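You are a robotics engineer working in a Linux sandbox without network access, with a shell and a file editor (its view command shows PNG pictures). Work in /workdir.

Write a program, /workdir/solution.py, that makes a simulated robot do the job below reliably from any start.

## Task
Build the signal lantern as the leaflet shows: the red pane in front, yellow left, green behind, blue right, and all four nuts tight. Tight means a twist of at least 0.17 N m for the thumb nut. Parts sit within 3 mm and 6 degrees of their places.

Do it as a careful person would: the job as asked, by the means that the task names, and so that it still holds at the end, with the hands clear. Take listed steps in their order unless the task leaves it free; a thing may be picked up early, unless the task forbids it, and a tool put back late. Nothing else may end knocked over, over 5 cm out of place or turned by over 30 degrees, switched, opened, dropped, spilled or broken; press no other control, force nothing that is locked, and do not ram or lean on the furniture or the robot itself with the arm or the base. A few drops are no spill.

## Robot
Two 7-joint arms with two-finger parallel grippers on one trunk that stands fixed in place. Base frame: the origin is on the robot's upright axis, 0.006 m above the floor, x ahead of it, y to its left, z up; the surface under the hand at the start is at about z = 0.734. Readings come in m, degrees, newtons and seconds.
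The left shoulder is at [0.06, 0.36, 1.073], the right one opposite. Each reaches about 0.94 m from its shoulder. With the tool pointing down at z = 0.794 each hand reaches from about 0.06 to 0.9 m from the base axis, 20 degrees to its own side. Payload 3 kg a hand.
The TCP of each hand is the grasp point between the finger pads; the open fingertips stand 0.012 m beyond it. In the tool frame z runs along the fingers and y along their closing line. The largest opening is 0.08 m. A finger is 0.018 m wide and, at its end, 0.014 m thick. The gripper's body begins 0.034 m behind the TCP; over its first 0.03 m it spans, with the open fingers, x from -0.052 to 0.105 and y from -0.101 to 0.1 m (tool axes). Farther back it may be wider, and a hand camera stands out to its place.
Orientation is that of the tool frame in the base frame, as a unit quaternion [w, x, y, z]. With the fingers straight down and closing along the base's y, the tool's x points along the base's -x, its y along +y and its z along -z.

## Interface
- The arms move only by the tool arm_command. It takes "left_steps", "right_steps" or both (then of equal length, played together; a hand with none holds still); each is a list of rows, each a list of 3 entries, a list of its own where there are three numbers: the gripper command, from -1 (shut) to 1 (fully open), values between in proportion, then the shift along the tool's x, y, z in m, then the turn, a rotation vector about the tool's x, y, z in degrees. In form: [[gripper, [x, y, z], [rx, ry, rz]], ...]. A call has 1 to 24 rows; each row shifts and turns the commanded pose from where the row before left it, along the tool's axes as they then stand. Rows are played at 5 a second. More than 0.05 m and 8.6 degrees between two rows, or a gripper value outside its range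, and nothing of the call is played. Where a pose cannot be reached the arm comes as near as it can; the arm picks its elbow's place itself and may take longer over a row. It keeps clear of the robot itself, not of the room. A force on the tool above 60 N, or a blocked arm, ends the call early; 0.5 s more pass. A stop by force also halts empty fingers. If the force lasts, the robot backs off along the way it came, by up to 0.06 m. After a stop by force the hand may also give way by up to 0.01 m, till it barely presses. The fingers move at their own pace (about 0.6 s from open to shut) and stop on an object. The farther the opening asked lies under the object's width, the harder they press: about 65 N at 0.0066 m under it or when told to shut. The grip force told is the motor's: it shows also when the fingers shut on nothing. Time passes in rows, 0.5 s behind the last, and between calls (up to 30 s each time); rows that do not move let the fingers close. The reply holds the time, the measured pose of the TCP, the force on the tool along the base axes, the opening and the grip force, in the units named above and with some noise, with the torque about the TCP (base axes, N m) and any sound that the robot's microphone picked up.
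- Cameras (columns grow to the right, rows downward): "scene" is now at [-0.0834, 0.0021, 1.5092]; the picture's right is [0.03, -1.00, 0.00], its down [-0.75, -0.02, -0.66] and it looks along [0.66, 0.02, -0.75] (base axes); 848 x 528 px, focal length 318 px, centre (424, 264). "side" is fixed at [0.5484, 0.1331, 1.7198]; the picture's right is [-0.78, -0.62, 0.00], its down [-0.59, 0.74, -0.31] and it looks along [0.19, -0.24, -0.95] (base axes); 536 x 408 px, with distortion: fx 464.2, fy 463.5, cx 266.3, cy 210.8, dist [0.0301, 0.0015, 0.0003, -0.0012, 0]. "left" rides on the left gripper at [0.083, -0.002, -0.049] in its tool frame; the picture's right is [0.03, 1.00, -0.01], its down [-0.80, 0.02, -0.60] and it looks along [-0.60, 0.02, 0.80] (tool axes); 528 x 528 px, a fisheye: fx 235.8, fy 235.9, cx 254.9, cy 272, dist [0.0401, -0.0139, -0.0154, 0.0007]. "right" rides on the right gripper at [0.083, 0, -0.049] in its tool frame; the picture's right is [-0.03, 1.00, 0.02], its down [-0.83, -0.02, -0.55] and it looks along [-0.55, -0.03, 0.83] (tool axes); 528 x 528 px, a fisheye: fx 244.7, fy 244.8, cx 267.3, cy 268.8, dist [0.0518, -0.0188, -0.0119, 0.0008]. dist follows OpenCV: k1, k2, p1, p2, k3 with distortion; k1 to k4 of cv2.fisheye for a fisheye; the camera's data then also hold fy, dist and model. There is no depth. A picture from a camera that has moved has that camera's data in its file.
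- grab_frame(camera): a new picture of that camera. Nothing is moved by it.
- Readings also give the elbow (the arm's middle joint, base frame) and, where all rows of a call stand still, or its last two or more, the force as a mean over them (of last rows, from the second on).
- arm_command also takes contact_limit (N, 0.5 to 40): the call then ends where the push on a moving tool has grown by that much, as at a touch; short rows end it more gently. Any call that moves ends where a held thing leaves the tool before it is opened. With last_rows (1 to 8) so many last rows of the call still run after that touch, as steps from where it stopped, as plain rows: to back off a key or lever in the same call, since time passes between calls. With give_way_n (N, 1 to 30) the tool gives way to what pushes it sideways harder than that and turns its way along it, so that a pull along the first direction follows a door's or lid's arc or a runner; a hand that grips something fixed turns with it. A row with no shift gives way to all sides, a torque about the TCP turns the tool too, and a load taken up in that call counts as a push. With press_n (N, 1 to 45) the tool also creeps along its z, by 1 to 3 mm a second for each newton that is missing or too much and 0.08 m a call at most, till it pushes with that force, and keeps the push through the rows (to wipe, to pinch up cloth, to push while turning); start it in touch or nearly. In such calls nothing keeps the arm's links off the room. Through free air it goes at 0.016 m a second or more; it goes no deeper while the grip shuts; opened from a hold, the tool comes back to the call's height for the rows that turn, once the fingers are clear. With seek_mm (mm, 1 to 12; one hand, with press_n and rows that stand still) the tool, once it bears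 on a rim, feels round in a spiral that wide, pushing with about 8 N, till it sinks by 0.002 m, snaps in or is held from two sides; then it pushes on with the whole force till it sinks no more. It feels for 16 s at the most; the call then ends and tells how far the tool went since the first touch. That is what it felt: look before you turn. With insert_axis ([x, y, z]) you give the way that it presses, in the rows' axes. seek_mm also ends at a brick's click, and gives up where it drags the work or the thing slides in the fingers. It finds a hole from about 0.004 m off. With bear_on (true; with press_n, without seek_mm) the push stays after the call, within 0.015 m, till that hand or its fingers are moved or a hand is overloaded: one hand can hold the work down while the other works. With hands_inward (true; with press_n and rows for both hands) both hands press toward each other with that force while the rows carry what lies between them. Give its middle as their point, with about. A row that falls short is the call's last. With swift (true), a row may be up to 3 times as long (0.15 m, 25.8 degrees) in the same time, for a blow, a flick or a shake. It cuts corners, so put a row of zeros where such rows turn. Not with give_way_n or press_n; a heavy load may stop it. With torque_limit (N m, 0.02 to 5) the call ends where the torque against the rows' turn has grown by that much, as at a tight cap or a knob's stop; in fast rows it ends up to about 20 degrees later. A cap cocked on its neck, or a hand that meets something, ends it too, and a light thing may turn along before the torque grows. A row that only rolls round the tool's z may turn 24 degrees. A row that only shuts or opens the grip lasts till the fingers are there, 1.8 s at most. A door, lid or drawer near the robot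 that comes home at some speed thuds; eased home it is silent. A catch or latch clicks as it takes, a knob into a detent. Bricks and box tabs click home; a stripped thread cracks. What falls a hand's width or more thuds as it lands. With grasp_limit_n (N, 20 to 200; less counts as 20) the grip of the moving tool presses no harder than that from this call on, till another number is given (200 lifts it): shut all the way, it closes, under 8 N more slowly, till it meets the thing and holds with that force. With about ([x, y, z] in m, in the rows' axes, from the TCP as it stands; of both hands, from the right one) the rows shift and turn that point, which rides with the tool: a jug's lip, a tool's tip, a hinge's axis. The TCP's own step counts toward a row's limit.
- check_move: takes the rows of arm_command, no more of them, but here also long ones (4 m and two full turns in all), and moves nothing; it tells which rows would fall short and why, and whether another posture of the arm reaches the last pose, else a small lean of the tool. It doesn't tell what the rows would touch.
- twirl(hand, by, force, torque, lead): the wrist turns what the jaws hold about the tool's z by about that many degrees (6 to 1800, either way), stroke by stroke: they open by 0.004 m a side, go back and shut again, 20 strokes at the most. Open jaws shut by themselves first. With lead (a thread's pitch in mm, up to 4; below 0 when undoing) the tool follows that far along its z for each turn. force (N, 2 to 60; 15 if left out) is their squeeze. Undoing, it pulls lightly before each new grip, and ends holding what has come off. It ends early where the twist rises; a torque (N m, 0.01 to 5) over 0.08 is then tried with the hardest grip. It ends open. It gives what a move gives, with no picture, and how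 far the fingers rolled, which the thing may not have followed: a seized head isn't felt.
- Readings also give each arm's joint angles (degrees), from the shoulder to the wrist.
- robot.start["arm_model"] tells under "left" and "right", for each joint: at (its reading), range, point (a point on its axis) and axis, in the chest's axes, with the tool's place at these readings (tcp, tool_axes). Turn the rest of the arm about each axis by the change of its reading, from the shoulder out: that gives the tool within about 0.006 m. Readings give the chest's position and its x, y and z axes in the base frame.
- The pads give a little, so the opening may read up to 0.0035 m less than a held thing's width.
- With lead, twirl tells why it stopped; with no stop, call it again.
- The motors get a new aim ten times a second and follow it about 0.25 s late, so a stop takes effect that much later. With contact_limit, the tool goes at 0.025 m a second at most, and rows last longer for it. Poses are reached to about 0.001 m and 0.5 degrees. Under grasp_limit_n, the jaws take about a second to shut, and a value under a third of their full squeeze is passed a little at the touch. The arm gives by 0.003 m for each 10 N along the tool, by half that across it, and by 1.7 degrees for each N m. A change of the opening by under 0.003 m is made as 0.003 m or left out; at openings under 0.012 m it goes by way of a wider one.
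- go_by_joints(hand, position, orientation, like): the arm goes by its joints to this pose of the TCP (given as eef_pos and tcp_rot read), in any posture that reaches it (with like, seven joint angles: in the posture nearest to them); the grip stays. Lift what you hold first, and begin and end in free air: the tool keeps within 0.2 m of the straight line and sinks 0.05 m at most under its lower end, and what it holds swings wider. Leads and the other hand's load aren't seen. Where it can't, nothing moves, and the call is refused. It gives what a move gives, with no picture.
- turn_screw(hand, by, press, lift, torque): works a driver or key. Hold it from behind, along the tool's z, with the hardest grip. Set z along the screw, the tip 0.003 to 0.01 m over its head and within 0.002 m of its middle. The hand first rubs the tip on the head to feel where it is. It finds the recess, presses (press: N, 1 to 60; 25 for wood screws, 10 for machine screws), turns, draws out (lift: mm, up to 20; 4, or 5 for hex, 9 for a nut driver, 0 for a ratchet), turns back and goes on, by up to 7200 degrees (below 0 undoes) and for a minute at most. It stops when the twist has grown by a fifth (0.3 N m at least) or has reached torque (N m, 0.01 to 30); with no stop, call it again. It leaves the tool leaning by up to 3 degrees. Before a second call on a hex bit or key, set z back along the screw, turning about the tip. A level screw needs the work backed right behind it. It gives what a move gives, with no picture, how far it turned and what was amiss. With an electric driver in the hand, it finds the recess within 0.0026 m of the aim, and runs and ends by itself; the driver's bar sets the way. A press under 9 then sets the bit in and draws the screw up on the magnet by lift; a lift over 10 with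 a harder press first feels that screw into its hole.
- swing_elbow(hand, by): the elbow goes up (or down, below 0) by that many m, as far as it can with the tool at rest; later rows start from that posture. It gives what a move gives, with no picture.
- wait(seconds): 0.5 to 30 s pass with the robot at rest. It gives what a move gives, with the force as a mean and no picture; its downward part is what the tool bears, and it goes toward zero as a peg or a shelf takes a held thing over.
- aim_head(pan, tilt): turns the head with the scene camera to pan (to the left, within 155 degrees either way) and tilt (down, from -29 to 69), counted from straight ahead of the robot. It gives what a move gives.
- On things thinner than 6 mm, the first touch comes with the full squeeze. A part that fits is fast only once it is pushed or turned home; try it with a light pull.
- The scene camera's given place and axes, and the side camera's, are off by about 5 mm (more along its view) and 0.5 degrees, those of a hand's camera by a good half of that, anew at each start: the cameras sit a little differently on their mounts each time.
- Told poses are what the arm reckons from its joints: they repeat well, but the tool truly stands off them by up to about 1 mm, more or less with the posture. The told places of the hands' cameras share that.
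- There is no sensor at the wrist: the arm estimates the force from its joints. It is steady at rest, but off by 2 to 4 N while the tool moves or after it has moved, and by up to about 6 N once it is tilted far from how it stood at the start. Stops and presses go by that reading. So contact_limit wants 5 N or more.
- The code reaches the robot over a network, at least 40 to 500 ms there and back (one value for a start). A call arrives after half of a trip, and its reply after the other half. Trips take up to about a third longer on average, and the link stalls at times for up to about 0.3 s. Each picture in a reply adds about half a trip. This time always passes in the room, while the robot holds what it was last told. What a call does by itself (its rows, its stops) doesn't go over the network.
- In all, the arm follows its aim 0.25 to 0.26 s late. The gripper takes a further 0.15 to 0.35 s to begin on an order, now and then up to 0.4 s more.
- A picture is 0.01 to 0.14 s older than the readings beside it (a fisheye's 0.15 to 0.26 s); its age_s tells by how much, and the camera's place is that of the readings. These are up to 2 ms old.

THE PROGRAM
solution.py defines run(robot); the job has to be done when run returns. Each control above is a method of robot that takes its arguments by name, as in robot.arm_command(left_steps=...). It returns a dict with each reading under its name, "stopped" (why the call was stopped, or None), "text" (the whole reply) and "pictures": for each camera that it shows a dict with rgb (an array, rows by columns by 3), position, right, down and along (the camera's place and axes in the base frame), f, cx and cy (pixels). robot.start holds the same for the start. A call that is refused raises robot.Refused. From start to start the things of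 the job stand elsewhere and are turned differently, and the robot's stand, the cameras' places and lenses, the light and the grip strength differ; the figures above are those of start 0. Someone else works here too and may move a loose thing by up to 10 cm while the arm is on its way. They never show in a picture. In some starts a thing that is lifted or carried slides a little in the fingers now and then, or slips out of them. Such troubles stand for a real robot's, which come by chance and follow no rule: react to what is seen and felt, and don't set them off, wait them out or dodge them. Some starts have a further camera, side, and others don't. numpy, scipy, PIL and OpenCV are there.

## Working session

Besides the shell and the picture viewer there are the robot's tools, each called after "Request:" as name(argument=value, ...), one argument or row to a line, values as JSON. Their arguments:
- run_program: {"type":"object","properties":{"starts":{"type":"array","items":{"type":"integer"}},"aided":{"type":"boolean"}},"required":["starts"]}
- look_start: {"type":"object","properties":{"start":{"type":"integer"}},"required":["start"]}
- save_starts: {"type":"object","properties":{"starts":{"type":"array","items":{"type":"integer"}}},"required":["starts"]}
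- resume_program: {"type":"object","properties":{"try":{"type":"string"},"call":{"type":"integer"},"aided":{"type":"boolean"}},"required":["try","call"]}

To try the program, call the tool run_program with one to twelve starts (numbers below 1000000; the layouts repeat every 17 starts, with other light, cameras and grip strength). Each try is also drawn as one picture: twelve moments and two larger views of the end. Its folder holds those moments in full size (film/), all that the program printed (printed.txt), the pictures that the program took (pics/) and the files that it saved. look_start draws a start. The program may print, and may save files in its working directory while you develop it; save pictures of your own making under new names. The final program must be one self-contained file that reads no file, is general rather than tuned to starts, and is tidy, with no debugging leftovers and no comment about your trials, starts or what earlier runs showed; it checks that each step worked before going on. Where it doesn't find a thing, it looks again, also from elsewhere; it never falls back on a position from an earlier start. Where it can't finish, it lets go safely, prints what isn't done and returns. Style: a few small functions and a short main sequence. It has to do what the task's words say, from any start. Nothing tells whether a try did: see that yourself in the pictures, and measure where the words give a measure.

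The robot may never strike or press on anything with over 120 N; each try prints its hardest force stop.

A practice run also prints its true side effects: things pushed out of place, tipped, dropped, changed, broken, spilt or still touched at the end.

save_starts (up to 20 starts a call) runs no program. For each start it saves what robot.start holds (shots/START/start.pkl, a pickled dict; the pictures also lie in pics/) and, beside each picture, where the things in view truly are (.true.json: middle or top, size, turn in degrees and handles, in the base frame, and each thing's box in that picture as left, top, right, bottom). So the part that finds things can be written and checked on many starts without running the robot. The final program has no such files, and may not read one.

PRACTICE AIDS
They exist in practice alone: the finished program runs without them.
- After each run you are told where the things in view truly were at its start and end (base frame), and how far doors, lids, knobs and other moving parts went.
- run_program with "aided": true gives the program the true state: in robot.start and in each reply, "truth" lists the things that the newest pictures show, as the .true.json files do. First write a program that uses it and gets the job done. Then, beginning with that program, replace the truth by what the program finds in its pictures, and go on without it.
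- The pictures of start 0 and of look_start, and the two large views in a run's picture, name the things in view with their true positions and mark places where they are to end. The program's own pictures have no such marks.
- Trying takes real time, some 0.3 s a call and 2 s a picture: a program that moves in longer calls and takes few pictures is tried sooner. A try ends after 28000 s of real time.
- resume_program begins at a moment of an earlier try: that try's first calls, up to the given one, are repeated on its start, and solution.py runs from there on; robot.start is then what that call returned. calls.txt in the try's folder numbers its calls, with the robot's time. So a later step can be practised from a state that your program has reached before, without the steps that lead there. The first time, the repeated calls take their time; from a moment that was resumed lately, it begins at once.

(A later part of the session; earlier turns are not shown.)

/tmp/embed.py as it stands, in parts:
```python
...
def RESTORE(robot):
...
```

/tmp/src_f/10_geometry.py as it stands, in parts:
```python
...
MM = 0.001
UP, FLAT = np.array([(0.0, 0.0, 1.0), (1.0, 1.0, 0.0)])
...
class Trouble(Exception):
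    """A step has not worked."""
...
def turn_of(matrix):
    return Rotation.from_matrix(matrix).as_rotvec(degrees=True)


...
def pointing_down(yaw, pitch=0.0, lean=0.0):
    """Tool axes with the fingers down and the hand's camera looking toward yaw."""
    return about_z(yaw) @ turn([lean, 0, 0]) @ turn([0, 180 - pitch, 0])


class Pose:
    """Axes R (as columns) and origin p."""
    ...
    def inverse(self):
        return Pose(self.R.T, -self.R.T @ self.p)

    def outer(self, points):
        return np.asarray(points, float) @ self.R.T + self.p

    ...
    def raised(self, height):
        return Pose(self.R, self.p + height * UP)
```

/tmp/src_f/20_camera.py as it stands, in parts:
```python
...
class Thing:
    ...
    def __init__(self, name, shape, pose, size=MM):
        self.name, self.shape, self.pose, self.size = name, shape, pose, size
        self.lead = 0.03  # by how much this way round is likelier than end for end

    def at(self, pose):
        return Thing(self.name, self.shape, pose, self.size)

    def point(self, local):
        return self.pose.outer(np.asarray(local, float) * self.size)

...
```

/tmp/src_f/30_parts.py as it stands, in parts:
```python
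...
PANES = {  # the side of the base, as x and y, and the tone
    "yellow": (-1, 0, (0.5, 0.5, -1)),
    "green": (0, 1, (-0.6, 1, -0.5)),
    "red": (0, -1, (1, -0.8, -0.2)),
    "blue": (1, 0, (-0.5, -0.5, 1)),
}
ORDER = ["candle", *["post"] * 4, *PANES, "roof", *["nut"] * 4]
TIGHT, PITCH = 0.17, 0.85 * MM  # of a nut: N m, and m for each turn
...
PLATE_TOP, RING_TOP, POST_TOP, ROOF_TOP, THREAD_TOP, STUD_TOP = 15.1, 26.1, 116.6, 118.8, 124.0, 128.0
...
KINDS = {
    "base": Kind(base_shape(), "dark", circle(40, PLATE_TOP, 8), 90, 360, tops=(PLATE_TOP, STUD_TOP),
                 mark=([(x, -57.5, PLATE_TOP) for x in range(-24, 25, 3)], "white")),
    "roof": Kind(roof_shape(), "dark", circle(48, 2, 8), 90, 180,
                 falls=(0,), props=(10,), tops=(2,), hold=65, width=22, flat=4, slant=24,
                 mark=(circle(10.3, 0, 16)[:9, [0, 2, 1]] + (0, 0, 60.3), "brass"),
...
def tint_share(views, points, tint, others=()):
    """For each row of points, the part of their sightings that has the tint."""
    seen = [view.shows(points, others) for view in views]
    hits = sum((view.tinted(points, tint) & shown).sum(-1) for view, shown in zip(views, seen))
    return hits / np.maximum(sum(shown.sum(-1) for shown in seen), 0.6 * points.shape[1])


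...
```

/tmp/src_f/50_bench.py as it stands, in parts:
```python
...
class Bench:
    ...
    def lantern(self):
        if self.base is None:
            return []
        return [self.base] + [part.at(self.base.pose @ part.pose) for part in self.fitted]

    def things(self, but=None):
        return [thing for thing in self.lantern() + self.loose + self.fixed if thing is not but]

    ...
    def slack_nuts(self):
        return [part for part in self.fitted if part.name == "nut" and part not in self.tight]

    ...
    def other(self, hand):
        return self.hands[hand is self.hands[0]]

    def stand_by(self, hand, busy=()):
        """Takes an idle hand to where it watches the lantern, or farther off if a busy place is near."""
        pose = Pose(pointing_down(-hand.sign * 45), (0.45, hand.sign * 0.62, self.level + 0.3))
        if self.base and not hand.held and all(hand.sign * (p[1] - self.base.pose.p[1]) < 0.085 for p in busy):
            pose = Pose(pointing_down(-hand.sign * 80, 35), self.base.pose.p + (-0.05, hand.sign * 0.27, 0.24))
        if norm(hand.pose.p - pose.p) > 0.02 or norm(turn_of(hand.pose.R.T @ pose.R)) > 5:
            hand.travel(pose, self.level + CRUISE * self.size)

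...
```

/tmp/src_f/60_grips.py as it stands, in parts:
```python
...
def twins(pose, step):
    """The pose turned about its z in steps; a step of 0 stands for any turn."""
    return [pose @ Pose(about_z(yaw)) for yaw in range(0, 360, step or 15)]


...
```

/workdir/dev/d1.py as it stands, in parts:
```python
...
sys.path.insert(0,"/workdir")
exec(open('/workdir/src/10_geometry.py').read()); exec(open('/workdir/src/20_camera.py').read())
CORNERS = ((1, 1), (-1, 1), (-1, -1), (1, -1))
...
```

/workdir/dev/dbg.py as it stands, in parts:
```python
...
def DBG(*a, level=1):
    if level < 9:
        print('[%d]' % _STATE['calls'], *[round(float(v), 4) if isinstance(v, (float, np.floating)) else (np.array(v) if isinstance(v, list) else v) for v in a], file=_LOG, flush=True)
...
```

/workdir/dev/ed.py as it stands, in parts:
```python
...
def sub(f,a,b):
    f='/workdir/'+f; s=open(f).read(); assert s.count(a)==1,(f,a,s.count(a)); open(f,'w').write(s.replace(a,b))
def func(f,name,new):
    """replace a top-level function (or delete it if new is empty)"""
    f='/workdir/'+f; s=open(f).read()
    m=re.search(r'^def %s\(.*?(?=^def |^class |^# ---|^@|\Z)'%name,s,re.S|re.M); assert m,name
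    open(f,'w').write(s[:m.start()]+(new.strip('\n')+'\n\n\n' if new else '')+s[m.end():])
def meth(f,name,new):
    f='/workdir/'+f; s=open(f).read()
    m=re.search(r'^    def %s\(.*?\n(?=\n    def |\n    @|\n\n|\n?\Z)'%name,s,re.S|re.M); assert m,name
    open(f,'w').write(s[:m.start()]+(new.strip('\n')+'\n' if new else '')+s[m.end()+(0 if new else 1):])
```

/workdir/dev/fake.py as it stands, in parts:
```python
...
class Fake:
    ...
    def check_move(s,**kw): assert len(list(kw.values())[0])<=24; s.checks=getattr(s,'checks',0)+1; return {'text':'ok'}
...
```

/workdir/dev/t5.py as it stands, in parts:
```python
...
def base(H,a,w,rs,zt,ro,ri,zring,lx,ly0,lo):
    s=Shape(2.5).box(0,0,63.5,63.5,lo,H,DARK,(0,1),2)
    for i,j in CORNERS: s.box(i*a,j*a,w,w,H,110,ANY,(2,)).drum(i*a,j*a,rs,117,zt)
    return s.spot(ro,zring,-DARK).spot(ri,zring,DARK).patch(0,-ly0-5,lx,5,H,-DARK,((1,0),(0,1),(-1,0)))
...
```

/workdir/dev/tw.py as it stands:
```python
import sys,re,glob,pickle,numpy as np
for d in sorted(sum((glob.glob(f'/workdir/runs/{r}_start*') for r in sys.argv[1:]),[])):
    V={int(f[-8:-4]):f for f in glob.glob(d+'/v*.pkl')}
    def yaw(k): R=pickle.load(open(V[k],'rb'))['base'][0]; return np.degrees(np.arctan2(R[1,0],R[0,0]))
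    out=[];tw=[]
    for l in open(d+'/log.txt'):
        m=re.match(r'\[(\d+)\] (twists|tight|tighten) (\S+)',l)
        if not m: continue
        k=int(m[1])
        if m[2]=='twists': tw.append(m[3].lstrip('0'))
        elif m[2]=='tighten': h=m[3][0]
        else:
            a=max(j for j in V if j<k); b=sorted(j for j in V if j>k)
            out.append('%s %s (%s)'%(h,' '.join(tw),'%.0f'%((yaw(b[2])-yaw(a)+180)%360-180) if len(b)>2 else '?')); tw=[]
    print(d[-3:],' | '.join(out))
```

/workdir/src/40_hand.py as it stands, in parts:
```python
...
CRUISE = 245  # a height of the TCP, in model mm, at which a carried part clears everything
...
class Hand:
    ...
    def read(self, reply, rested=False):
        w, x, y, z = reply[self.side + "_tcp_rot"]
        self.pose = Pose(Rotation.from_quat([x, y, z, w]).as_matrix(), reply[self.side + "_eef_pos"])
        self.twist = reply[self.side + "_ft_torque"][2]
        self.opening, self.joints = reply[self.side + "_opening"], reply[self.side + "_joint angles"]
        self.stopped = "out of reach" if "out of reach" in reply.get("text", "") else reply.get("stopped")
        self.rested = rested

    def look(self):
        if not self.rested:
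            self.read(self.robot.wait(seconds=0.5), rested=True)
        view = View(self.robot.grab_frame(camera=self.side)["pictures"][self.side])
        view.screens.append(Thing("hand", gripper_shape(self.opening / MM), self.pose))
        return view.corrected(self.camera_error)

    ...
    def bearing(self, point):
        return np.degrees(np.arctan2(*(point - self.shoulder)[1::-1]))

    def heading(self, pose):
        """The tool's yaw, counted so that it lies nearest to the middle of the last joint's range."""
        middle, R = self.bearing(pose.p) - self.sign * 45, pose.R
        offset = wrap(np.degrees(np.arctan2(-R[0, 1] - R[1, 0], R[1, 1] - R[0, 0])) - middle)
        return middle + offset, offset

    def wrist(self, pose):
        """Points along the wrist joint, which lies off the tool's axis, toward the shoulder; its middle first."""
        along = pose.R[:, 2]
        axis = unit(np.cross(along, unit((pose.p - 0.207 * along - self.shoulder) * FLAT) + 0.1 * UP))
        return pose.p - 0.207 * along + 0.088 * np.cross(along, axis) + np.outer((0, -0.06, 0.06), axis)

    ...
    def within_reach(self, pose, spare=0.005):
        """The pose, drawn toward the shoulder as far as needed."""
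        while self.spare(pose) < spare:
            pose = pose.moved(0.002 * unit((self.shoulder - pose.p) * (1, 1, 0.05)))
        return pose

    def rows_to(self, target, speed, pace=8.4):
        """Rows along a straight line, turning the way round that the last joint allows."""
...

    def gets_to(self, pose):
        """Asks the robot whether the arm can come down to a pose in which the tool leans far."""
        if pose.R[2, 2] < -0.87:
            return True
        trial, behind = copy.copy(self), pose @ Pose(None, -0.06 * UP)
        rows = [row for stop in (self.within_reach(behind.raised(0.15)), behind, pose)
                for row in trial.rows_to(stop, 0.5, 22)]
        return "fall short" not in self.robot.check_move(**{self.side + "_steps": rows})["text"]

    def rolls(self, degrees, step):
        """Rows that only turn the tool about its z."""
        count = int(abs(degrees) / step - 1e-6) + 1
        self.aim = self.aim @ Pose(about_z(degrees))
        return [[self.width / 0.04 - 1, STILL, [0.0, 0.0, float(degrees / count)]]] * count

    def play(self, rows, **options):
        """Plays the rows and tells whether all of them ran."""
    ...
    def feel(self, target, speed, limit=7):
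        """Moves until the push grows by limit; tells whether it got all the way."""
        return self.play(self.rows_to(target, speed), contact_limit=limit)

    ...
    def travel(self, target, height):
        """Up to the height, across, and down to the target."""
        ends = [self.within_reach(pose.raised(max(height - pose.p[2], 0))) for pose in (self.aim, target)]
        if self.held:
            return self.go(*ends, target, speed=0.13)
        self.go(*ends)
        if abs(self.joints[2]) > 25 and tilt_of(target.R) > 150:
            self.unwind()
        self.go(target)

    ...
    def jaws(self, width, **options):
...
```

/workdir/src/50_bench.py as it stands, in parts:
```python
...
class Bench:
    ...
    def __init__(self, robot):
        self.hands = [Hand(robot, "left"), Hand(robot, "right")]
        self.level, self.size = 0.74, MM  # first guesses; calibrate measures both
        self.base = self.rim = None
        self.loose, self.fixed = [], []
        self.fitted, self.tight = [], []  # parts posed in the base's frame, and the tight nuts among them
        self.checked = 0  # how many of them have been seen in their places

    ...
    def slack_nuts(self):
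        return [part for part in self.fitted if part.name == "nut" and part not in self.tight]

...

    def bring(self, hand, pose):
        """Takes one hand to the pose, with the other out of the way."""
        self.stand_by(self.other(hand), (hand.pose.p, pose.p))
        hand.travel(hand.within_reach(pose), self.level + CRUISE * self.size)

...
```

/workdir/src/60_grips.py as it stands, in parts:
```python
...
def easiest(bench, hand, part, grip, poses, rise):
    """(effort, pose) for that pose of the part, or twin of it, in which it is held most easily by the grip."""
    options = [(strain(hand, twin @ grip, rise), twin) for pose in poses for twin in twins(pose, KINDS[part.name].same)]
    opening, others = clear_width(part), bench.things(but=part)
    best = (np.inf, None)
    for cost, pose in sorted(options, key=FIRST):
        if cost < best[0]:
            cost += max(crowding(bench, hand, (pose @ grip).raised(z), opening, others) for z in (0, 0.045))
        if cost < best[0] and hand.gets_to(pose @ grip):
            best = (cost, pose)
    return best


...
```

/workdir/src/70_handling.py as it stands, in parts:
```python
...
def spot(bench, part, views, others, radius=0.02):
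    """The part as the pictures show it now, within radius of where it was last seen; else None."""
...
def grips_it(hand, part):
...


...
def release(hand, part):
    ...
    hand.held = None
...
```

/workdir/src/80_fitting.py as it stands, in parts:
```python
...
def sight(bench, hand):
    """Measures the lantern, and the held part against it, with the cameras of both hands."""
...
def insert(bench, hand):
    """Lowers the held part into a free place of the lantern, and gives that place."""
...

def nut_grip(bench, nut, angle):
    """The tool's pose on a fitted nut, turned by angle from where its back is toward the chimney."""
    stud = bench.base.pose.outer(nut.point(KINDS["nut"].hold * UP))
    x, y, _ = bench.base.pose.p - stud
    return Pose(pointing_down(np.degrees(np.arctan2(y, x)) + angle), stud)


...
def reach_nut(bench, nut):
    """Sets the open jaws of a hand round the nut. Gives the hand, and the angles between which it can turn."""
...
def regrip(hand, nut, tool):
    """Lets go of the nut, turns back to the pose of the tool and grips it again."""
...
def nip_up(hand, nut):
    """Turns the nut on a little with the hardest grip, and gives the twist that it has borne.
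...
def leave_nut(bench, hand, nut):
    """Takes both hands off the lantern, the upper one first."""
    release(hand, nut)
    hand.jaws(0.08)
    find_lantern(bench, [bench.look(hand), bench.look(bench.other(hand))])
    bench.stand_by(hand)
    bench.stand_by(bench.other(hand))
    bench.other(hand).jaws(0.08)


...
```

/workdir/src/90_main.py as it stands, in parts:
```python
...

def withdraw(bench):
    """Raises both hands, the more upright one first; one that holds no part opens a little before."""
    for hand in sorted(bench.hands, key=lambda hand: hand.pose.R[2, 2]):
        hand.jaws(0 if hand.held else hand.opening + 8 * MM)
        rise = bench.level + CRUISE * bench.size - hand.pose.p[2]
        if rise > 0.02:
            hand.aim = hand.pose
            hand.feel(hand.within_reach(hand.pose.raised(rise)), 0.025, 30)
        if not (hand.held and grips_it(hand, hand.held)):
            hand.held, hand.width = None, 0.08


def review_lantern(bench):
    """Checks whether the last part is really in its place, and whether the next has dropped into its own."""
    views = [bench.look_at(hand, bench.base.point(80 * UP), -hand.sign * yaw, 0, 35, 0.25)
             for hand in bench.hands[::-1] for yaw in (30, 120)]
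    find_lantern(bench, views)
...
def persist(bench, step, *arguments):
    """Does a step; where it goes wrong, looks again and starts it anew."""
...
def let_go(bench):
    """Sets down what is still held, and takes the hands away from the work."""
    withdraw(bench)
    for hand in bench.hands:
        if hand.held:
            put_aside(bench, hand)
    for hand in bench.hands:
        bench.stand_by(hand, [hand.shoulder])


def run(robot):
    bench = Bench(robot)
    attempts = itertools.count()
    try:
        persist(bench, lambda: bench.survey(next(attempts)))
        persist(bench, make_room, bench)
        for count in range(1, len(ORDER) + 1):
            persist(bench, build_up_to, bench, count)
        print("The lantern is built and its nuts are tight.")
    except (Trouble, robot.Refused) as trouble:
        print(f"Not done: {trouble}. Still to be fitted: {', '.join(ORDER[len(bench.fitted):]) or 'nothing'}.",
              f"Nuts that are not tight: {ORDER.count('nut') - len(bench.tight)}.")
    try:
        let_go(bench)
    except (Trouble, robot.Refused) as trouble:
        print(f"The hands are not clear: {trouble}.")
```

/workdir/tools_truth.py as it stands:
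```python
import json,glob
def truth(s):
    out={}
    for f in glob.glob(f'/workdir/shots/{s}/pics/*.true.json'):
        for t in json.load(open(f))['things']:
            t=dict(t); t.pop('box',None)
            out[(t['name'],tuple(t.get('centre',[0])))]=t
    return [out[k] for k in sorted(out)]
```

```bash
cd /workdir && for s in 836 838 840 843 841 844; do echo "== $s"; n=$(grep -n -E "TROUBLE.*(out of reach|146 N)" runs/049_start$s/log.txt | head -1 | cut -d: -f1); sed -n "$((n-6)),$((n+5))p" runs/049_start$s/log.txt | sed -E "s/'(insert_axis|orientation|like|position)': \[[^]]*\]//g" | cut -c1-460; done
```

```text
== 836
[484]      play roof [ -0.02   -0.067 116.64 ] -0.0598
[484] tighten left 54 -54 -40.3521
[485] hold down right 0 (np.float64(67.80097597309529), np.float64(-3.487843217413058)) 54.9999 0.0323 0.2433
[490]    . arm_command right {'contact_limit': 6} p [645.7 -70.4 866.2] F [-0.1 -1.7  1. ] T [0.18 0.34 0.4 ] w 0.0 25.5 j3 7.8 stopped in row 10 (right hand): TOUCH
[491]    . arm_command right {'press_n': 15, 'bear_on': True, } p [646.6 -70.9 866.1] F [-1.1 -2.1 15.5] T [0.1  0.22 0.42] w 0.0 25.7 j3 7.8 
[492]    . arm_command left {} p [666.7  53.  978.3] F [ 0.5 -0.1 -3.7] T [-0.05  0.    0.03] w 0.0798 0.1 j3 9.2 stopped in row 9 (right hand): the force on the tool passed its limit at 146 N (the readings are from after the stop); the commanded pose is now the measured one
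[492] TROUBLE the left hand was stopped: stopped in row 9 (right hand): the force on the tool passed its limit at 146 N (the readings are from after the stop); the commanded pose is now the measured one
[495]    . arm_command right {'contact_limit': 30} p [646.7 -70.6 978. ] F [ 0.1 -1.9 -1.8] T [0.3  0.28 0.21] w 0.0081 0.1 j3 7.5 
[533] cand roof 0.83 [ 0.641 -0.012  0.886] 23 0 
[533] spot roof [0.784 0.783] [-0.016 -2.817  0.   ] 
[533] again [('pane rack', 0.89), ('post rack', 0.99), ('nut', 0.94), ('nut', 0.9), ('nut', 0.85)]
[533] tighten left 54 -54 -40.2127
== 838
[867] twists 0.35 0.09
[867] tight 2376
[869]    . arm_command left {'contact_limit': 10} p [ 527.5 -191.5  898.6] F [ 2.4 -0.3 -1.6] T [ 0.23  0.22 -0.1 ] w 0.0382 0.2 j3 27.3 
[874] cand roof 0.66 [ 0.459 -0.197  0.891] 49 0 
[874] spot roof [0.655 0.655] [-0.498 -0.392 -0.   ] 
[877]    . arm_command right {} p [ 403.1 -201.2  979.5] F [0.1 0.  0.9] T [-0.05  0.06 -0.18] w 0.0 39.3 j3 76.0 right hand out of reach, approached as far as the arm can: row 5 (row 5: joint 4, 6 at its end (1 is at the shoulder); short by 0.014 m and 4.0 degrees)
[877] TROUBLE the right hand was stopped: out of reach
[880]    . arm_command right {} p [ 403.  -202.9  983.9] F [1.2 0.8 1.5] T [-0.01  0.17 -0.33] w 0.08 0.0 j3 70.1 right hand out of reach, approached as far as the arm can: row 2 (row 2: joint 4, 6 at its end (1 is at the shoulder); short by 0.02 m and 6.0 degrees)
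[880] TROUBLE the right hand was stopped: out of reach
[883]    . arm_command right {} p [ 403.9 -204.   983.9] F [0.9 0.2 1.3] T [ 0.    0.11 -0.32] w 0.08 0.0 j3 67.2 right hand out of reach, approached as far as the arm can: row 2 (row 2: joint 4, 6 at its end (1 is at the shoulder); short by 0.021 m and 7.0 degrees)
[883] TROUBLE the right hand was stopped: out of reach
[886]    . arm_command right {} p [ 404.1 -203.9  984.8] F [1.3 0.  0.9] T [-0.06  0.1  -0.34] w 0.08 0.1 j3 66.5 right hand out of reach, approached as far as the arm can: row 2 (row 2: joint 4, 6 at its end (1 is at the shoulder); short by 0.021 m and 7.0 degrees)
== 840
[772] twists 0.34 -0.01
[772] tight 2160
[774]    . arm_command right {'contact_limit': 10} p [546.1   3.9 893.1] F [-0.7 -0.3  0.6] T [ 0.15 -0.19  0.02] w 0.0388 0.1 j3 19.5 
[779] cand roof 0.76 [0.483 0.03  0.885] 24 0 
[779] spot roof [0.757 0.761] [ 0.765  0.719 -0.001] 
[782]    . arm_command left {} p [433.6 269.2 972.8] F [-0.8 -3.1 -0.2] T [ 0.12 -0.05  0.09] w 0.0 28.2 j3 81.3 left hand out of reach, approached as far as the arm can: row 12 (row 12: joint 5, 6 at its end (1 is at the shoulder); short by 0.008 m and 2.0 degrees)
[782] TROUBLE the left hand was stopped: out of reach
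[785]    . arm_command left {} p [485.7 237.  987.9] F [ 0.2 -1.6 -0.1] T [ 0.24  0.1  -0.06] w 0.0801 0.1 j3 66.5 left hand out of reach, approached as far as the arm can: row 5 (row 5: joint 5, 6 at its end (1 is at the shoulder); short by 0.018 m and 5.0 degrees)
[785] TROUBLE the left hand was stopped: out of reach
[788]    . arm_command left {} p [490.  234.5 988.3] F [-0.3 -3.2  0.3] T [ 0.25  0.04 -0.03] w 0.0801 0.2 j3 64.5 left hand out of reach, approached as far as the arm can: row 2 (row 2: joint 5, 6 at its end (1 is at the shoulder); short by 0.036 m and 6.0 degrees)
[788] TROUBLE the left hand was stopped: out of reach
[791]    . arm_command left {} p [491.7 232.8 988.3] F [ 0.3 -0.7 -1.1] T [ 0.15  0.01 -0.1 ] w 0.0801 0.0 j3 62.3 left hand out of reach, approached as far as the arm can: row 2 (row 2: joint 5, 6, 7 at its end (1 is at the shoulder); short by 0.006 m and 4.0 degrees)
== 843
[941] twists 0.34 -0.17
[941] tight 1938
[943]    . arm_command right {'contact_limit': 10} p [643.2  -1.1 907.3] F [-1.1 -0.2  0.7] T [-0.03  0.12 -0.08] w 0.0388 0.2 j3 24.1 
[948] cand roof 0.76 [0.578 0.015 0.9  ] 32 0 
[948] spot roof [0.761 0.761] [ 1.155 -0.173 -0.   ] 
[951]    . arm_command left {} p [524.2 232.6 983.9] F [ 0.6 -1.2 -1. ] T [ 0.11 -0.04 -0.11] w 0.0 36.5 j3 64.9 left hand out of reach, approached as far as the arm can: row 13 (row 13: joint 5, 6 at its end (1 is at the shoulder); short by 0.027 m and 7.0 degrees)
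[951] TROUBLE the left hand was stopped: out of reach
[954]    . arm_command left {} p [539.4 220.1 996.7] F [ 1.2  0.7 -1. ] T [-0.06  0.2  -0.19] w 0.0796 0.0 j3 57.4 left hand out of reach, approached as far as the arm can: row 3 (row 3: joint 5, 6 at its end (1 is at the shoulder); short by 0.008 m and 3.0 degrees)
[954] TROUBLE the left hand was stopped: out of reach
[957]    . arm_command left {} p [541.7 217.3 996.4] F [ 1.7  0.2 -1. ] T [-0.11  0.16 -0.23] w 0.0796 0.1 j3 56.3 left hand out of reach, approached as far as the arm can: row 2 (row 2: joint 5, 6 at its end (1 is at the shoulder); short by 0.026 m and 6.0 degrees)
[957] TROUBLE the left hand was stopped: out of reach
[960]    . arm_command left {} p [544.2 213.2 999.1] F [ 1.8 -1.2  0.2] T [ 0.05  0.36 -0.2 ] w 0.0796 0.0 j3 49.9 left hand out of reach, approached as far as the arm can: row 3 (row 3: joint 5, 6, 7 at its end (1 is at the shoulder); short by 0.007 m and 6.0 degrees)
== 841
[648]      play post [-48.166 -48.051  15.111] -0.0354
[648]      play post [ 48.365 -48.305  15.068] -0.9407
[648]      play roof [  0.088   0.061 116.652] -0.1243
[648] tighten right 54 -54 85.6473
[649] hold down left 0 (np.float64(-22.82855065830799), np.float64(52.83905318306307)) 54.9999 0.033 0.2838
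[651]    . arm_command left {} p [602.2  36.5 952.9] F [ 0.7  3.2 -1.5] T [-0.34  0.01 -0.21] w 0.0 0.0 j3 -36.3 left hand out of reach, approached as far as the arm can: row 2 (row 2: joint 6 at its end (1 is at the shoulder); short by 0.02 m and 0.0 degrees)
[651] TROUBLE the left hand was stopped: out of reach
[654]    . arm_command left {'contact_limit': 30} p [602.8  36.8 995.2] F [ 0.3  2.5 -1.6] T [-0.34 -0.07 -0.26] w 0.008 0.1 j3 -39.5 
[655] unwind left [ 44.5  36.2 -35.1  74.3  22.6  87.8   9.6] [0.687 0.116 1.047]
[656]    . go_by_joints left {'hand': 'left', , , } p [ 686.7  115.1 1047.7] F [ 0.4  0.6 -1.5] T [-0.18  0.16 -0.02] w 0.0798 0.0 j3 0.1 
[656]      -> [20.1 31.5  0.1 75.2  3.9 84.6 19.5]
[691] spot roof [0.806] [-0.27   0.403  0.   ] 
== 844
[842]      play post [48.338 48.475 15.083] -1.1139
[842]      play post [-48.046  48.227  15.088] -0.2521
[842]      play roof [ -0.074  -0.006 116.588] -0.1557
[842] tighten right 54 -54 78.5797
[843] hold down left 0 (np.float64(-28.22288744336852), np.float64(45.199587031562146)) 55.0003 0.032 0.292
[845]    . arm_command left {} p [602.2  66.  974.8] F [-1.9 -0.3  0.4] T [-0.27 -0.04  0.14] w 0.0 24.7 j3 -1.2 left hand out of reach, approached as far as the arm can: row 1 (row 1: joint 6 at its end (1 is at the shoulder); short by 0.024 m and 0.0 degrees)
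[845] TROUBLE the left hand was stopped: out of reach
[848] unwind left [ 45.2  36.5 -36.   76.   23.2  85.9   8.7] [0.688 0.121 1.036]
[849]    . go_by_joints left {'hand': 'left', , , } p [ 688.5  121.  1036. ] F [ 0.2 -0.7 -1. ] T [-0.02 -0.2   0.09] w 0.0796 0.1 j3 -0.1 
[849]      -> [19.8 31.6 -0.1 76.9  3.9 82.8 19.1]
[859] unwind right [ -1.7  34.2  30.   77.9 -11.4  83.1  28. ] [ 0.684 -0.116  1.036]
[860]    . go_by_joints right {'hand': 'right', , , } p [ 684.  -115.7 1036.4] F [-0.1  0.4  1.2] T [ 0.01  0.16 -0.05] w 0.08 0.1 j3 0.0 
```

```bash
cd /workdir && grep -n -E "candle|TROUBLE" runs/049_start845/log.txt | cut -c1-200 | head -16; grep -n -E "candle" runs/045_start709/log.txt | cut -c1-200 | head; python3 dev/tw.py 049
```

```text
28:[56] cand candle 0.91 [ 0.877 -0.076  0.759] 0 0 
29:[56] cand candle 0.61 [ 0.962 -0.034  0.759] 0 0 
55:[89] plan candle inf 0 -> 0 0.015
62:[95] plan candle inf 0 -> 0 0.0
63:[95] TROUBLE no candle is to be seen that a hand can get at
69:[135] again [('roof', 1.0), ('yellow', 0.98), ('green', 0.95), ('red', 0.93), ('blue', 0.99), ('pane rack', 0.65), ('post rack', 0.91), ('post', 0.8), ('post', 0.79), ('post', 0.77), ('post', 0.75)
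77:[135] plan candle inf 0 -> 0 0.015
84:[141] plan candle inf 0 -> 0 0.0
85:[141] TROUBLE no candle is to be seen that a hand can get at
90:[180] again [('roof', 0.99), ('yellow', 0.91), ('green', 0.91), ('red', 0.94), ('blue', 0.99), ('post rack', 0.9), ('post', 0.82), ('post', 0.8), ('post', 0.81), ('post', 0.83), ('candle', 0.95), (
92:[180] plan candle inf 0 -> 0 0.015
99:[186] plan candle inf 0 -> 0 0.0
100:[186] TROUBLE no candle is to be seen that a hand can get at
108:[226] again [('roof', 1.0), ('yellow', 1.0), ('green', 0.93), ('red', 0.96), ('blue', 0.96), ('post rack', 0.92), ('post', 0.75), ('post', 0.68), ('post', 0.73), ('post', 0.77), ('candle', 0.93), 
109:[226] plan candle inf 0 -> 0 0.015
116:[232] plan candle inf 0 -> 0 0.0
24:[56] cand candle 0.89 [ 0.876 -0.076  0.76 ] 0 0 
50:[89] plan candle inf 0 -> 0 0.015
57:[95] plan candle inf 0 -> 0 0.0
58:[95] TROUBLE no candle is to be seen that a hand can get at
64:[135] again [('roof', 1.0), ('yellow', 0.98), ('green', 0.99), ('red', 0.98), ('blue', 1.0), ('pane rack', 0.9), ('post rack', 0.97), ('post', 0.84), ('post', 0.84), ('post', 0.81), ('post', 0.79),
65:[135] plan candle inf 0 -> 0 0.015
71:[142] plan candle 5.5 0 -> 0 0.0
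72:[142] take candle right 131 32.0 0.0188 lean 0.0 0.0
73:[148] spot candle [-0.005] [0. 0. 0.] 
74:[148] TROUBLE the candle is no longer where it was
834 l -0.05 .29 .31 (-0) | r .14 .11 .2 .2 .0 .04 .24 .25 (0) | r .22 .21 .15 .17 .16 .08 .1 .09 .14 .24 .32 (-0) | l .17 .14 .3 (?)
835 r -0.01 .05 -0.01 -0.01 -0.06 -0.01 .03 .02 .01 .0 .02 -0.01 .16 .21 .17 .16 .2 .22 .31 (0) | l -0.05 .01 -0.01 -0.01 -0.03 -0.06 .08 .06 .22 .17 .18 .27 .47 (-0) | r -0.02 -0.02 -0.01 .01 .02 .04 .16 .27 .12 .28 (0) | l -0.01 -0.05 .01 .02 -0.03 .02 .01 -0.05 -0.03 -0.04 -0.08 .04 .5 (?)
836 l .0 .01 .1 .17 .11 .44 (-0) | r -0.04 .02 -0.02 .01 .02 -0.05 .1 .3 (0) | l .03 .23 .25 .21 (-0) | r .17 .25 .21 .29 (?)
837 l .17 .12 .19 .2 .15 .29 .15 .21 (-1) | l .13 .29 .22 (-1) | r .04 -0.05 -0.04 -0.02 .02 .11 .11 .27 .32 (-0) | r .29 .21 (?)
838 l .04 .0 -0.01 -0.01 -0.04 .01 -0.01 .01 -0.03 -0.03 -0.1 -0.01 .14 .16 .14 .29 .22 (-1) | r .34 (-2) | l .0 -0.01 -0.02 .11 .01 .1 -0.01 .02 .03 .0 .0 -0.01 .19 .21 .35 (?)
840 l .17 .27 .16 .16 .19 .32 (-0) | r .09 .06 .11 .13 .14 .26 .19 .34 (?)
841 l .34 (-0) | r .26 .28 (1) | r .01 .38 (-0) | l .15 .2 .25 .33 (?)
843 l -0.02 .05 .13 .03 .0 -0.08 .12 -0.09 .14 .06 .29 .18 .46 (0) | r -0.03 .02 -0.02 -0.12 .04 .1 .16 -0.04 .29 .05 .41 (-0) | r .04 .01 -0.02 .0 .03 .04 .34 (?)
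844 r .19 .18 .36 (-1) | l -0.01 .03 .01 .09 .08 .07 .29 .22 (-0) | r .17 .06 .32 (0) | l .0 -0.04 -0.06 -0.05 .02 -0.02 .22 .45 (?)
845 
848 l .25 .44 (0) | r .23 .16 .23 .36 (-1) | r .38 (-0) | l .25 .15 .31 (?)
850 r -0.01 -0.02 -0.02 -0.01 -0.01 -0.01 .07 .21 .2 .12 .2 .16 .28 (-1) | r .09 .11 .3 (0) | l .18 .36 (-1) | l .18 .11 .16 .26 .33 (?)
```

```bash
cd /workdir && cp -r src /tmp/src_g_holddown && cp /tmp/src_f/*.py src/ && cat dev/d2.py | head -60; ls runs/049_start845/*.pkl | head -30 | xargs -n1 basename | tr '\n' ' '; sed -n 48,63p runs/049_start845/log.txt | cut -c1-200; grep -n -E "candle|check" runs/045_start709/log.txt | cut -c1-160 | sed -n 10,45p
```

```text
import sys, pickle, glob, time
sys.path.insert(0,"/workdir")
for _f in sorted(glob.glob('/workdir/src/*.py')): exec(compile(open(_f).read(),_f,'exec'))
np.set_printoptions(precision=2,suppress=True,linewidth=200)
exec(open('/workdir/dev/show.py').read())
from tools_truth import truth
def DBG(*a,level=1):
    if level<9: print(*[round(float(v),3) if isinstance(v,(float,np.floating)) else v for v in a])
def TRUTH(t): return ''
def load(f):
    r=pickle.load(open(f,'rb')); p=dict(r['pic']); p['rgb']=cv2.imdecode(r['png'],1)
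    v=View(p); v.tool=Pose(*r['tool']); v.screens=[Thing('hand',gripper_shape(r['opening']/MM),v.tool)]
    v=v.corrected(Pose(*r['error'])); v.balance(r.get('level',.74)); v.rec=r
    s=r.get('size',MM); mk=lambda n,p:Thing(n.strip(),KINDS[n.strip()].shape,Pose(*p),s)
    v.base=mk('base',r['base']) if r.get('base') else None
    v.loose=[mk(*x) for x in r.get('loose',[])]; v.racks=[mk(*x) for x in r.get('racks',[])]
    v.fitted=[(lambda t:t.at(v.base.pose@t.pose))(mk(*x)) for x in r.get('fitted',[])] if v.base else []
    v.held=(lambda t:t.at(v.tool@t.pose))(mk(*r['held'])) if r['held'] else None
    v.things=[t for t in [v.base,*v.fitted,*v.loose,v.held] if t]
    return v
def views(run): return {int(f[-8:-4]):f for f in sorted(glob.glob(f'/workdir/runs/{run}/v*.pkl'))}
def rot_of(q): return Rotation.from_quat([q[1], q[2], q[3], q[0]]).as_matrix()
def mkview(p,w=80):
    v=View(p); v.tool=Pose(rot_of(p['q']),p['p']); v.screens=[Thing('hand',gripper_shape(w),v.tool)]; return v
v0006.pkl v0010.pkl v0016.pkl v0020.pkl v0024.pkl v0028.pkl v0033.pkl v0037.pkl v0043.pkl v0047.pkl v0052.pkl v0056.pkl v0062.pkl v0089.pkl v0102.pkl v0107.pkl v0113.pkl v0117.pkl v0121.pkl v0125.pkl v0131.pkl v0135.pkl v0147.pkl v0151.pkl v0157.pkl v0161.pkl v0165.pkl v0169.pkl v0175.pkl v0180.pkl [79]    . arm_command left {'contact_limit': 8} p [699.4 -88.1 766.7] F [-1.2 -3.2  0.2] T [ 0.34 -0.07  0.15] w 0.0 30.5 j3 -3.9 
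[80]    . arm_command left {'contact_limit': 35} p [605.7 -71.7 767.9] F [ 4.4 -3.4  1.3] T [ 0.51 -0.04  0.06] w 0.0 29.7 j3 -2.5 
[81]    . arm_command left {'contact_limit': 35} p [594.  -69.7 768.5] F [ 3.4 -3.7  2.1] T [ 0.56 -0.23  0.  ] w 0.0 29.9 j3 -2.3 
[82]    . arm_command left {'contact_limit': 35} p [598.4 -71.6 767.3] F [-2.5 -2.   0.2] T [ 0.15 -0.27  0.13] w 0.0 30.5 j3 -2.2 
[83]    . arm_command left {'contact_limit': 15} p [598.5 -71.6 827.7] F [-0.2 -3.2  0.3] T [ 0.29 -0.1  -0.01] w 0.0 30.1 j3 -4.2 
[89] spot base [0.917] [-0.313  0.474  0.   ] 
[89] site [ 0.598 -0.071  0.735] [ 0.598 -0.071  0.735] []
[89] plan candle inf 0 -> 0 0.015
[90]    . check (row 5: the arm would meet the other arm; short by 0.025 m and 8.0 degrees; no clear postu
[91]    . check (row 6: the arm would meet the other arm; short by 0.021 m and 7.0 degrees; another postur
[92]    . check (row 4: the arm would meet the other arm; short by 0.081 m and 10.0 degrees; another postu
[93]    . check (row 3: the arm would meet the other arm; short by 0.015 m and 3.0 degrees; no clear postu
[94]    . check (row 6: the arm would meet the other arm; short by 0.047 m and 0.0 degrees; no clear postu
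[95]    . check (row 3: the arm would meet the other arm; short by 0.033 m and 7.0 degrees; no clear postu
[95] plan candle inf 0 -> 0 0.0
[95] TROUBLE no candle is to be seen that a hand can get at
58:[95] TROUBLE no candle is to be seen that a hand can get at
64:[135] again [('roof', 1.0), ('yellow', 0.98), ('green', 0.99), ('red', 0.98), ('blue', 1.0), ('pane rack', 0.9), ('post rack', 0.97), ('post', 0.84), ('post'
65:[135] plan candle inf 0 -> 0 0.015
66:[136]    . check (row 7: the arm would meet the other arm; short by 0.005 m and 1.0 degrees; another postur
67:[139]    . check (row 7: joint 1, 2 at its end (1 is at the shoulder); short by 0.019 m and 0.0 degrees; an
68:[140]    . check (row 7: joint 1, 2 at its end (1 is at the shoulder); short by 0.023 m and 0.0 degrees; an
69:[141]    . check (row 7: joint 1, 2 at its end (1 is at the shoulder); short by 0.022 m and 0.0 degrees; an
70:[142]    . check (row 4: the arm would meet the other arm; short by 0.012 m and 2.0 degrees; another postur
71:[142] plan candle 5.5 0 -> 0 0.0
72:[142] take candle right 131 32.0 0.0188 lean 0.0 0.0
73:[148] spot candle [-0.005] [0. 0. 0.] 
74:[148] TROUBLE the candle is no longer where it was
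81:[191] again [('roof', 1.0), ('yellow', 0.98), ('green', 0.95), ('red', 0.99), ('blue', 0.97), ('pane rack', 0.87), ('post rack', 0.97), ('post', 0.87), ('pos
82:[191] cand candle 0.94 [ 0.79  -0.102  0.76 ] 0 0 
83:[191] cand candle 0.84 [0.692 0.635 0.76 ] 0 0 
84:[191] plan candle 0.2 0 -> 0 0.015
85:[191] take candle right -4 0.0 0.0268 lean 0.0 0.0
86:[197] spot candle [0.984] [ 0.826 -0.92   0.   ] 
99:[227] home? candle [ 0.217 -0.168  1.187]
100:[227] home? candle [ 0.217 -0.168  1.187]
101:[227] home? candle [ 0.217 -0.168  1.187]
105:[234] fitted? candle 0.9042 [0.13  0.393 0.   ] [0] 
```

View /workdir/runs/049_start845/film.png

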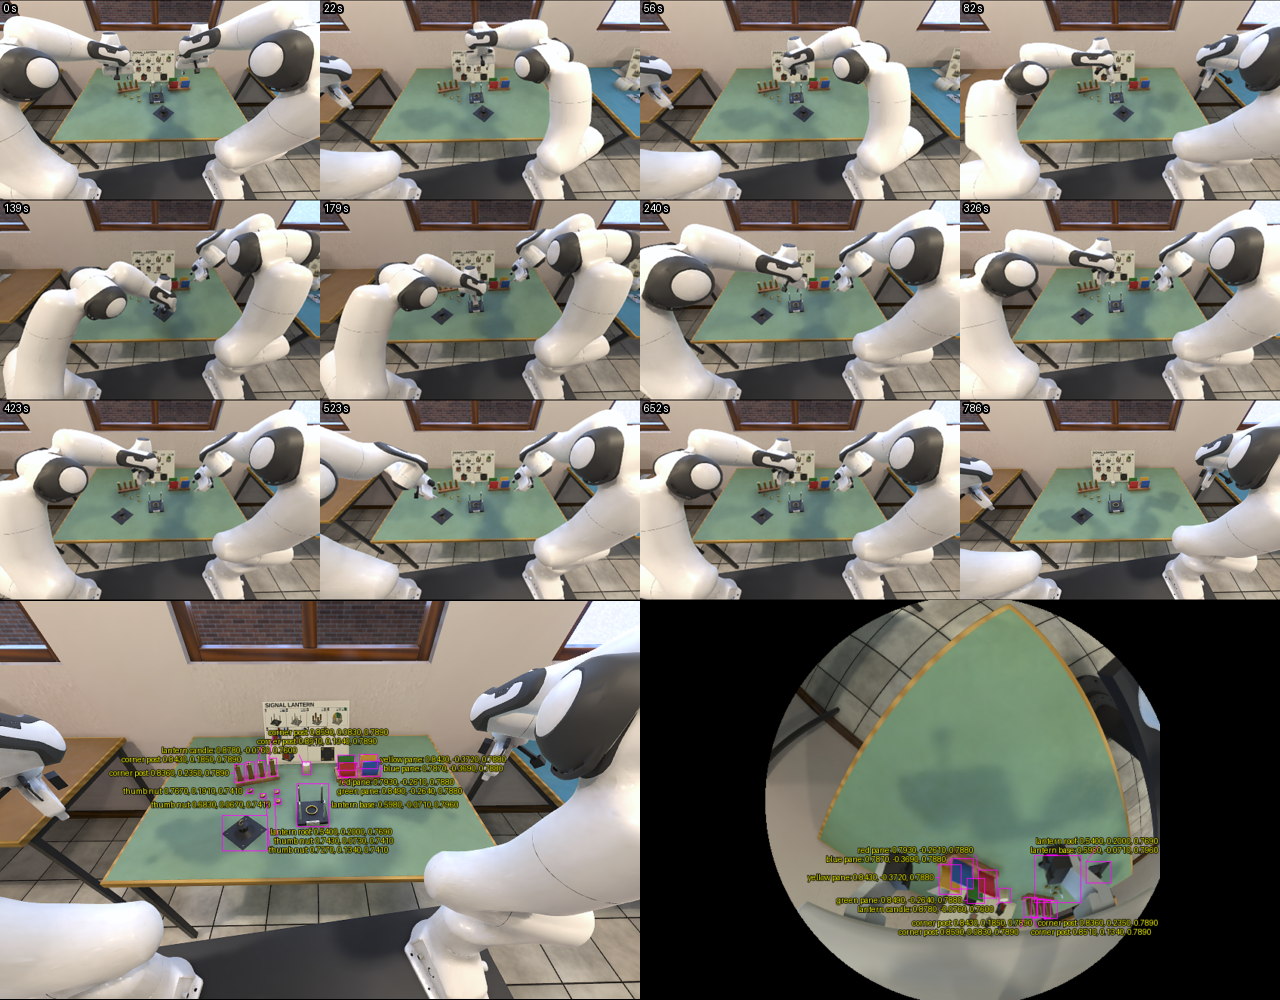

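```bash
cd /workdir && grep -h -o -E "check \(row [0-9]+: [^;(]*" runs/049_start845/log.txt | sed -E 's/row [0-9]+: //' | sort | uniq -c; echo; grep -h -o -E "check \(row [0-9]+: [^;(]*" runs/0[34]*/log.txt | sed -E 's/row [0-9]+: //' | sort | uniq -c | sort -rn | head -12; for d in runs/*_start*; do s=${d##*start}; if [ $((s%17)) = 12 ] && [ -f $d/log.txt ]; then echo "== $d"; grep -E "take candle|plan candle|check" $d/log.txt | head -8 | cut -c1-140; fi; done; grep -E "check|TROUBLE|plan|route" runs/045_start711/log.txt | sed -n '/\[1362\]/,/\[1713\]/p' | cut -c1-110 | sed -E 's/^\[[0-9]+\] +//; s/row [0-9]+: //; s/; short.*//' | uniq -c | head -50
```

```text
     18 check (joint 1, 2 at its end 
     42 check (the arm would meet the other arm

   1340 check (the arm would meet the other arm
    174 check (joint 5 at its end 
     23 check (the arm is stretched
     22 check (joint 1, 2 at its end 
     11 check (joint 4 at its end 
      3 check (the arm would meet the robot's body
      2 check (joint 6 at its end 
== runs/017_start12
[61] plan candle [inf] 24
[61] plan candle [4.2] 48
[61] take candle right -34 32.0 0.0164
[76] plan candle [0.] 24
[76] take candle right 7 0.0 0.2137
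== runs/018_start12
== runs/032_start352
[98] plan candle inf 0 -> 0 0.015
[103] plan candle 4.5 0 -> 0 0.0
[103] take candle right -34 32.0 0.0168 lean 0.0 0.0
[151] plan candle 3.2 0 -> 0 0.015
[151] take candle right -15 8.0 0.0149 lean 0.0 0.0
== runs/045_start709
[89] plan candle inf 0 -> 0 0.015
[90]    . check (row 5: the arm would meet the other arm; short by 0.025 m and 8.0 degrees; no clear postu
[91]    . check (row 6: the arm would meet the other arm; short by 0.02 m and 7.0 degrees; another posture
[92]    . check (row 4: the arm would meet the other arm; short by 0.089 m and 11.0 degrees; another postu
[93]    . check (row 3: the arm would meet the other arm; short by 0.02 m and 3.0 degrees; no clear postur
[94]    . check (row 6: the arm would meet the other arm; short by 0.042 m and 0.0 degrees; no clear postu
[95]    . check (row 3: the arm would meet the other arm; short by 0.006 m and 1.0 degrees; no clear postu
[95] plan candle inf 0 -> 0 0.0
== runs/049_start845
[89] plan candle inf 0 -> 0 0.015
[90]    . check (row 5: the arm would meet the other arm; short by 0.025 m and 8.0 degrees; no clear postu
[91]    . check (row 6: the arm would meet the other arm; short by 0.021 m and 7.0 degrees; another postur
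[92]    . check (row 4: the arm would meet the other arm; short by 0.081 m and 10.0 degrees; another postu
[93]    . check (row 3: the arm would meet the other arm; short by 0.015 m and 3.0 degrees; no clear postu
[94]    . check (row 6: the arm would meet the other arm; short by 0.047 m and 0.0 degrees; no clear postu
[95]    . check (row 3: the arm would meet the other arm; short by 0.033 m and 7.0 degrees; no clear postu
[95] plan candle inf 0 -> 0 0.0
```

```bash
cd /workdir && python3 - <<'E'
import sys; sys.path.insert(0,'dev')
from ed import *
meth('src/40_hand.py','gets_to','''
    def gets_to(self, pose):
        """Asks the robot whether the arm can come down to the pose."""
        trial, behind = copy.copy(self), pose @ Pose(None, -0.06 * UP)
        rows = [row for stop in (self.within_reach(behind.raised(0.15)), behind, pose)
                for row in trial.rows_to(stop, 0.5, 22)]
        return "fall short" not in self.robot.check_move(**{self.side + "_steps": rows})["text"]
''')
sub('src/50_bench.py','''    def bring(self, hand, pose):
''','''    def park(self, hand):
        self.stand_by(hand, [hand.shoulder])

    def allows(self, hand, pose):
        """Whether the arm's joints allow the pose, which is in doubt where the tool leans far."""
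        if pose.R[2, 2] < -0.87:
            return True
        self.park(self.other(hand))
        return hand.gets_to(pose)

    def bring(self, hand, pose):
''')
sub('src/60_grips.py','hand.gets_to(pose @ grip)','bench.allows(hand, pose @ grip)')
sub('src/70_handling.py','bench.stand_by(hand, [hand.shoulder])','bench.park(hand)')
sub('src/90_main.py','bench.stand_by(hand, [hand.shoulder])','bench.park(hand)')
func('src/70_handling.py','find_lantern','''
def marks_shown(bench, base, views):
    """How many of the label and the fitted panes show their colours, if the lantern stands on that base."""
    parts = [part.at(base.pose @ part.pose) for part in bench.fitted]
    marks = [(base, *KINDS["base"].mark)]
    marks += [(part, np.outer((20, 35, 50), UP), part.name) for part in parts if part.name in PANES]
    return sum(tint_share(views, thing.point([points]), tint, [part for part in parts if part is not thing])[0]
               for thing, points, tint in marks)


def find_lantern(bench, views):
    """Finds the lantern again by its roof or, while that is not on, by its base; its marks tell its front."""
    top = next((part for part in bench.lantern() if part.name == "roof"), bench.base)
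    seen = spot(bench, top, views, [thing for thing in bench.things() if thing.name != top.name], 0.12)
    if seen:
        bases = [bench.base.at(pose) for pose in twins(seen.pose @ top.pose.inverse() @ bench.base.pose, 90)]
        DBG('marks', [marks_shown(bench, base, views) for base in bases])
        bench.base = max(bases, key=lambda base: marks_shown(bench, base, views) + 0.5 * (base is bases[0]))
''')
func('src/80_fitting.py','tighten','''
def run_down(hand, nut, sweep):
    """Turns the nut by one stroke, more slowly near the roof, and tells whether it ran freely."""
    gap, start = nut.pose.p[2] - ROOF_TOP * nut.size, hand.pose
    rows = hand.rows_to(hand.aim.raised(-0.7 * MM), 0.02) + hand.rolls(sweep, 22 if gap > NEARLY_DOWN else 12)
    free = hand.play(rows, torque_limit=0.3)
    nut.pose = nut.pose.raised(-min(PITCH * turn_of(start.R.T @ hand.pose.R)[2] / 360, gap))
    return free


def tighten(bench, nut):
    """Runs the nut down its stud, and nips it up where it begins to resist.

    From there on the whole lantern may turn along, so it is watched.
    """
    def nearly_down():
        return nut.pose.p[2] < ROOF_TOP * nut.size + NEARLY_DOWN

    hand, first, last = reach_nut(bench, nut)
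    resists = nearly_down()
    for turned in range(0, 4000, first - last):
        if resists or turned > 2700:
            regrip(hand, nut, nut_grip(bench, nut, first))
            for _ in range(4):
                nut.surplus += max(nip_up(hand, nut) - 1.15 * TIGHT, 0)
                if nut not in bench.slack_nuts():
                    DBG('tight', turned)
                    release(hand, nut)
                    hand.jaws(0.08)
                    return find_lantern(bench, [bench.look(hand), bench.look(bench.other(hand))])
            sight(bench, hand)
        regrip(hand, nut, nut_grip(bench, nut, first))
        resists = not run_down(hand, nut, first - last)
        if resists or nearly_down():
            sight(bench, hand)
    raise Trouble("the nut does not get tight")
''')
sub('src/80_fitting.py','''def nut_grip(bench, nut, angle):
''','''NEARLY_DOWN = 1.5 * MM


def nut_grip(bench, nut, angle):
''')
sub('src/20_camera.py','''        self.lead = 0.03  # by how much this way round is likelier than end for end
''','''        self.lead = 0.03  # by how much this way round is likelier than end for end
        self.surplus = 0.0  # of a nut: by how much the twists that it has borne add up to more than is asked
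''')
sub('src/50_bench.py','''        self.fitted, self.tight = [], []  # parts posed in the base's frame, and the tight nuts among them
''','''        self.fitted = []  # parts, posed in the base's frame
''')
sub('src/50_bench.py','part.name == "nut" and part not in self.tight]','part.name == "nut" and part.surplus < 0.1]')
sub('src/90_main.py','''f"Nuts that are not tight: {ORDER.count('nut') - len(bench.tight)}.")''','''f"Nuts that are on but not tight: {len(bench.slack_nuts())}.")''')
func('src/90_main.py','withdraw','''
def withdraw(bench):
    """Raises both hands. One that holds no part opens a little first, and is brought off the ends of its joints."""
    for hand in bench.hands:
        jammed = hand.stopped == "out of reach"
        hand.jaws(0 if hand.held else hand.opening + 8 * MM)
        rise = bench.level + CRUISE * bench.size - hand.pose.p[2]
        if rise > 0.02:
            hand.aim = hand.pose
            hand.feel(hand.within_reach(hand.pose.raised(rise)), 0.025, 30)
        if not (hand.held and grips_it(hand, hand.held)):
            hand.held, hand.width = None, 0.08
            if jammed:
                upright = pointing_down(hand.bearing(hand.pose.p) - hand.sign * 45)
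                hand.unwind(hand.within_reach(Pose(upright, hand.pose.p + 0.05 * UP), 0.02))
''')
meth('src/40_hand.py','unwind','''
    def unwind(self, pose):
        """Comes to an upright pose with the elbow on top, which else creeps round till the forearm meets the work."""
        like = [-self.sign * self.bearing(self.wrist(pose)[0]), 0, 0, self.joints[3], 0, 180 - self.joints[3],
                self.sign * self.heading(pose)[1] - 45]
        quaternion = np.roll(Rotation.from_matrix(pose.R).as_quat(), 1)
        DBG('unwind', self.side, self.joints, pose.p)
        with contextlib.suppress(self.robot.Refused):
            self.read(self.robot.go_by_joints(hand=self.side, position=pose.p.tolist(),
                                              orientation=quaternion.tolist(), like=list(map(float, like))))
            self.aim = pose
        DBG('     ->', self.joints)
''')
sub('src/40_hand.py','self.unwind()','self.unwind(self.aim)')
E
grep -h -A2 -E "\] unwind" runs/049*/log.txt | grep -E "\->" | sed -E 's/.*-> //' | awk 'NR%12==0' | head -20; grep -n "tight\b" src/*.py | head; cat > /tmp/exp.py <<'E'

def run(robot):
    bench = RESTORE(robot)
    try:
        for count in range(len(bench.fitted), 3):
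            persist(bench, build_up_to, bench, count)
        print('built')
    finally:
        let_go(bench)
E
./rs.sh 049_start845 89 /tmp/exp.py
```

```text
[ 22.4  19.6   1.1 103.6  -0.7  56.8 -96.3]
[-32.4 -11.8  -1.2 135.9  -0.4  55.8 -78.3]
[-30.2 -11.5  -3.3 136.3  -1.1  55.  -77.9]
[ 25.7  45.5  -0.7  63.3   0.5  71.2 -49.5]
[ 53.9  31.    2.3  85.8  -1.3  63.3 -83.1]
[19.7 31.9 -0.1 74.8  4.1 84.7 18.8]
[20.1 31.2  0.  77.4  4.3 82.7 19.2]
[ 32.2  27.6   1.5  92.8  -1.   59.7 -85.7]
[-31.8 -10.9  -1.9 136.7  -0.6  54.3 -78. ]
src/80_fitting.py:219:                    DBG('tight', turned)
src/80_fitting.py:228:    raise Trouble("the nut does not get tight")
src/90_main.py:58:    """Sees to it that the first count parts of the leaflet are fitted, and that the nuts among them are tight."""
src/90_main.py:84:        print("The lantern is built and its nuts are tight.")
src/90_main.py:87:              f"Nuts that are on but not tight: {len(bench.slack_nuts())}.")
built
```

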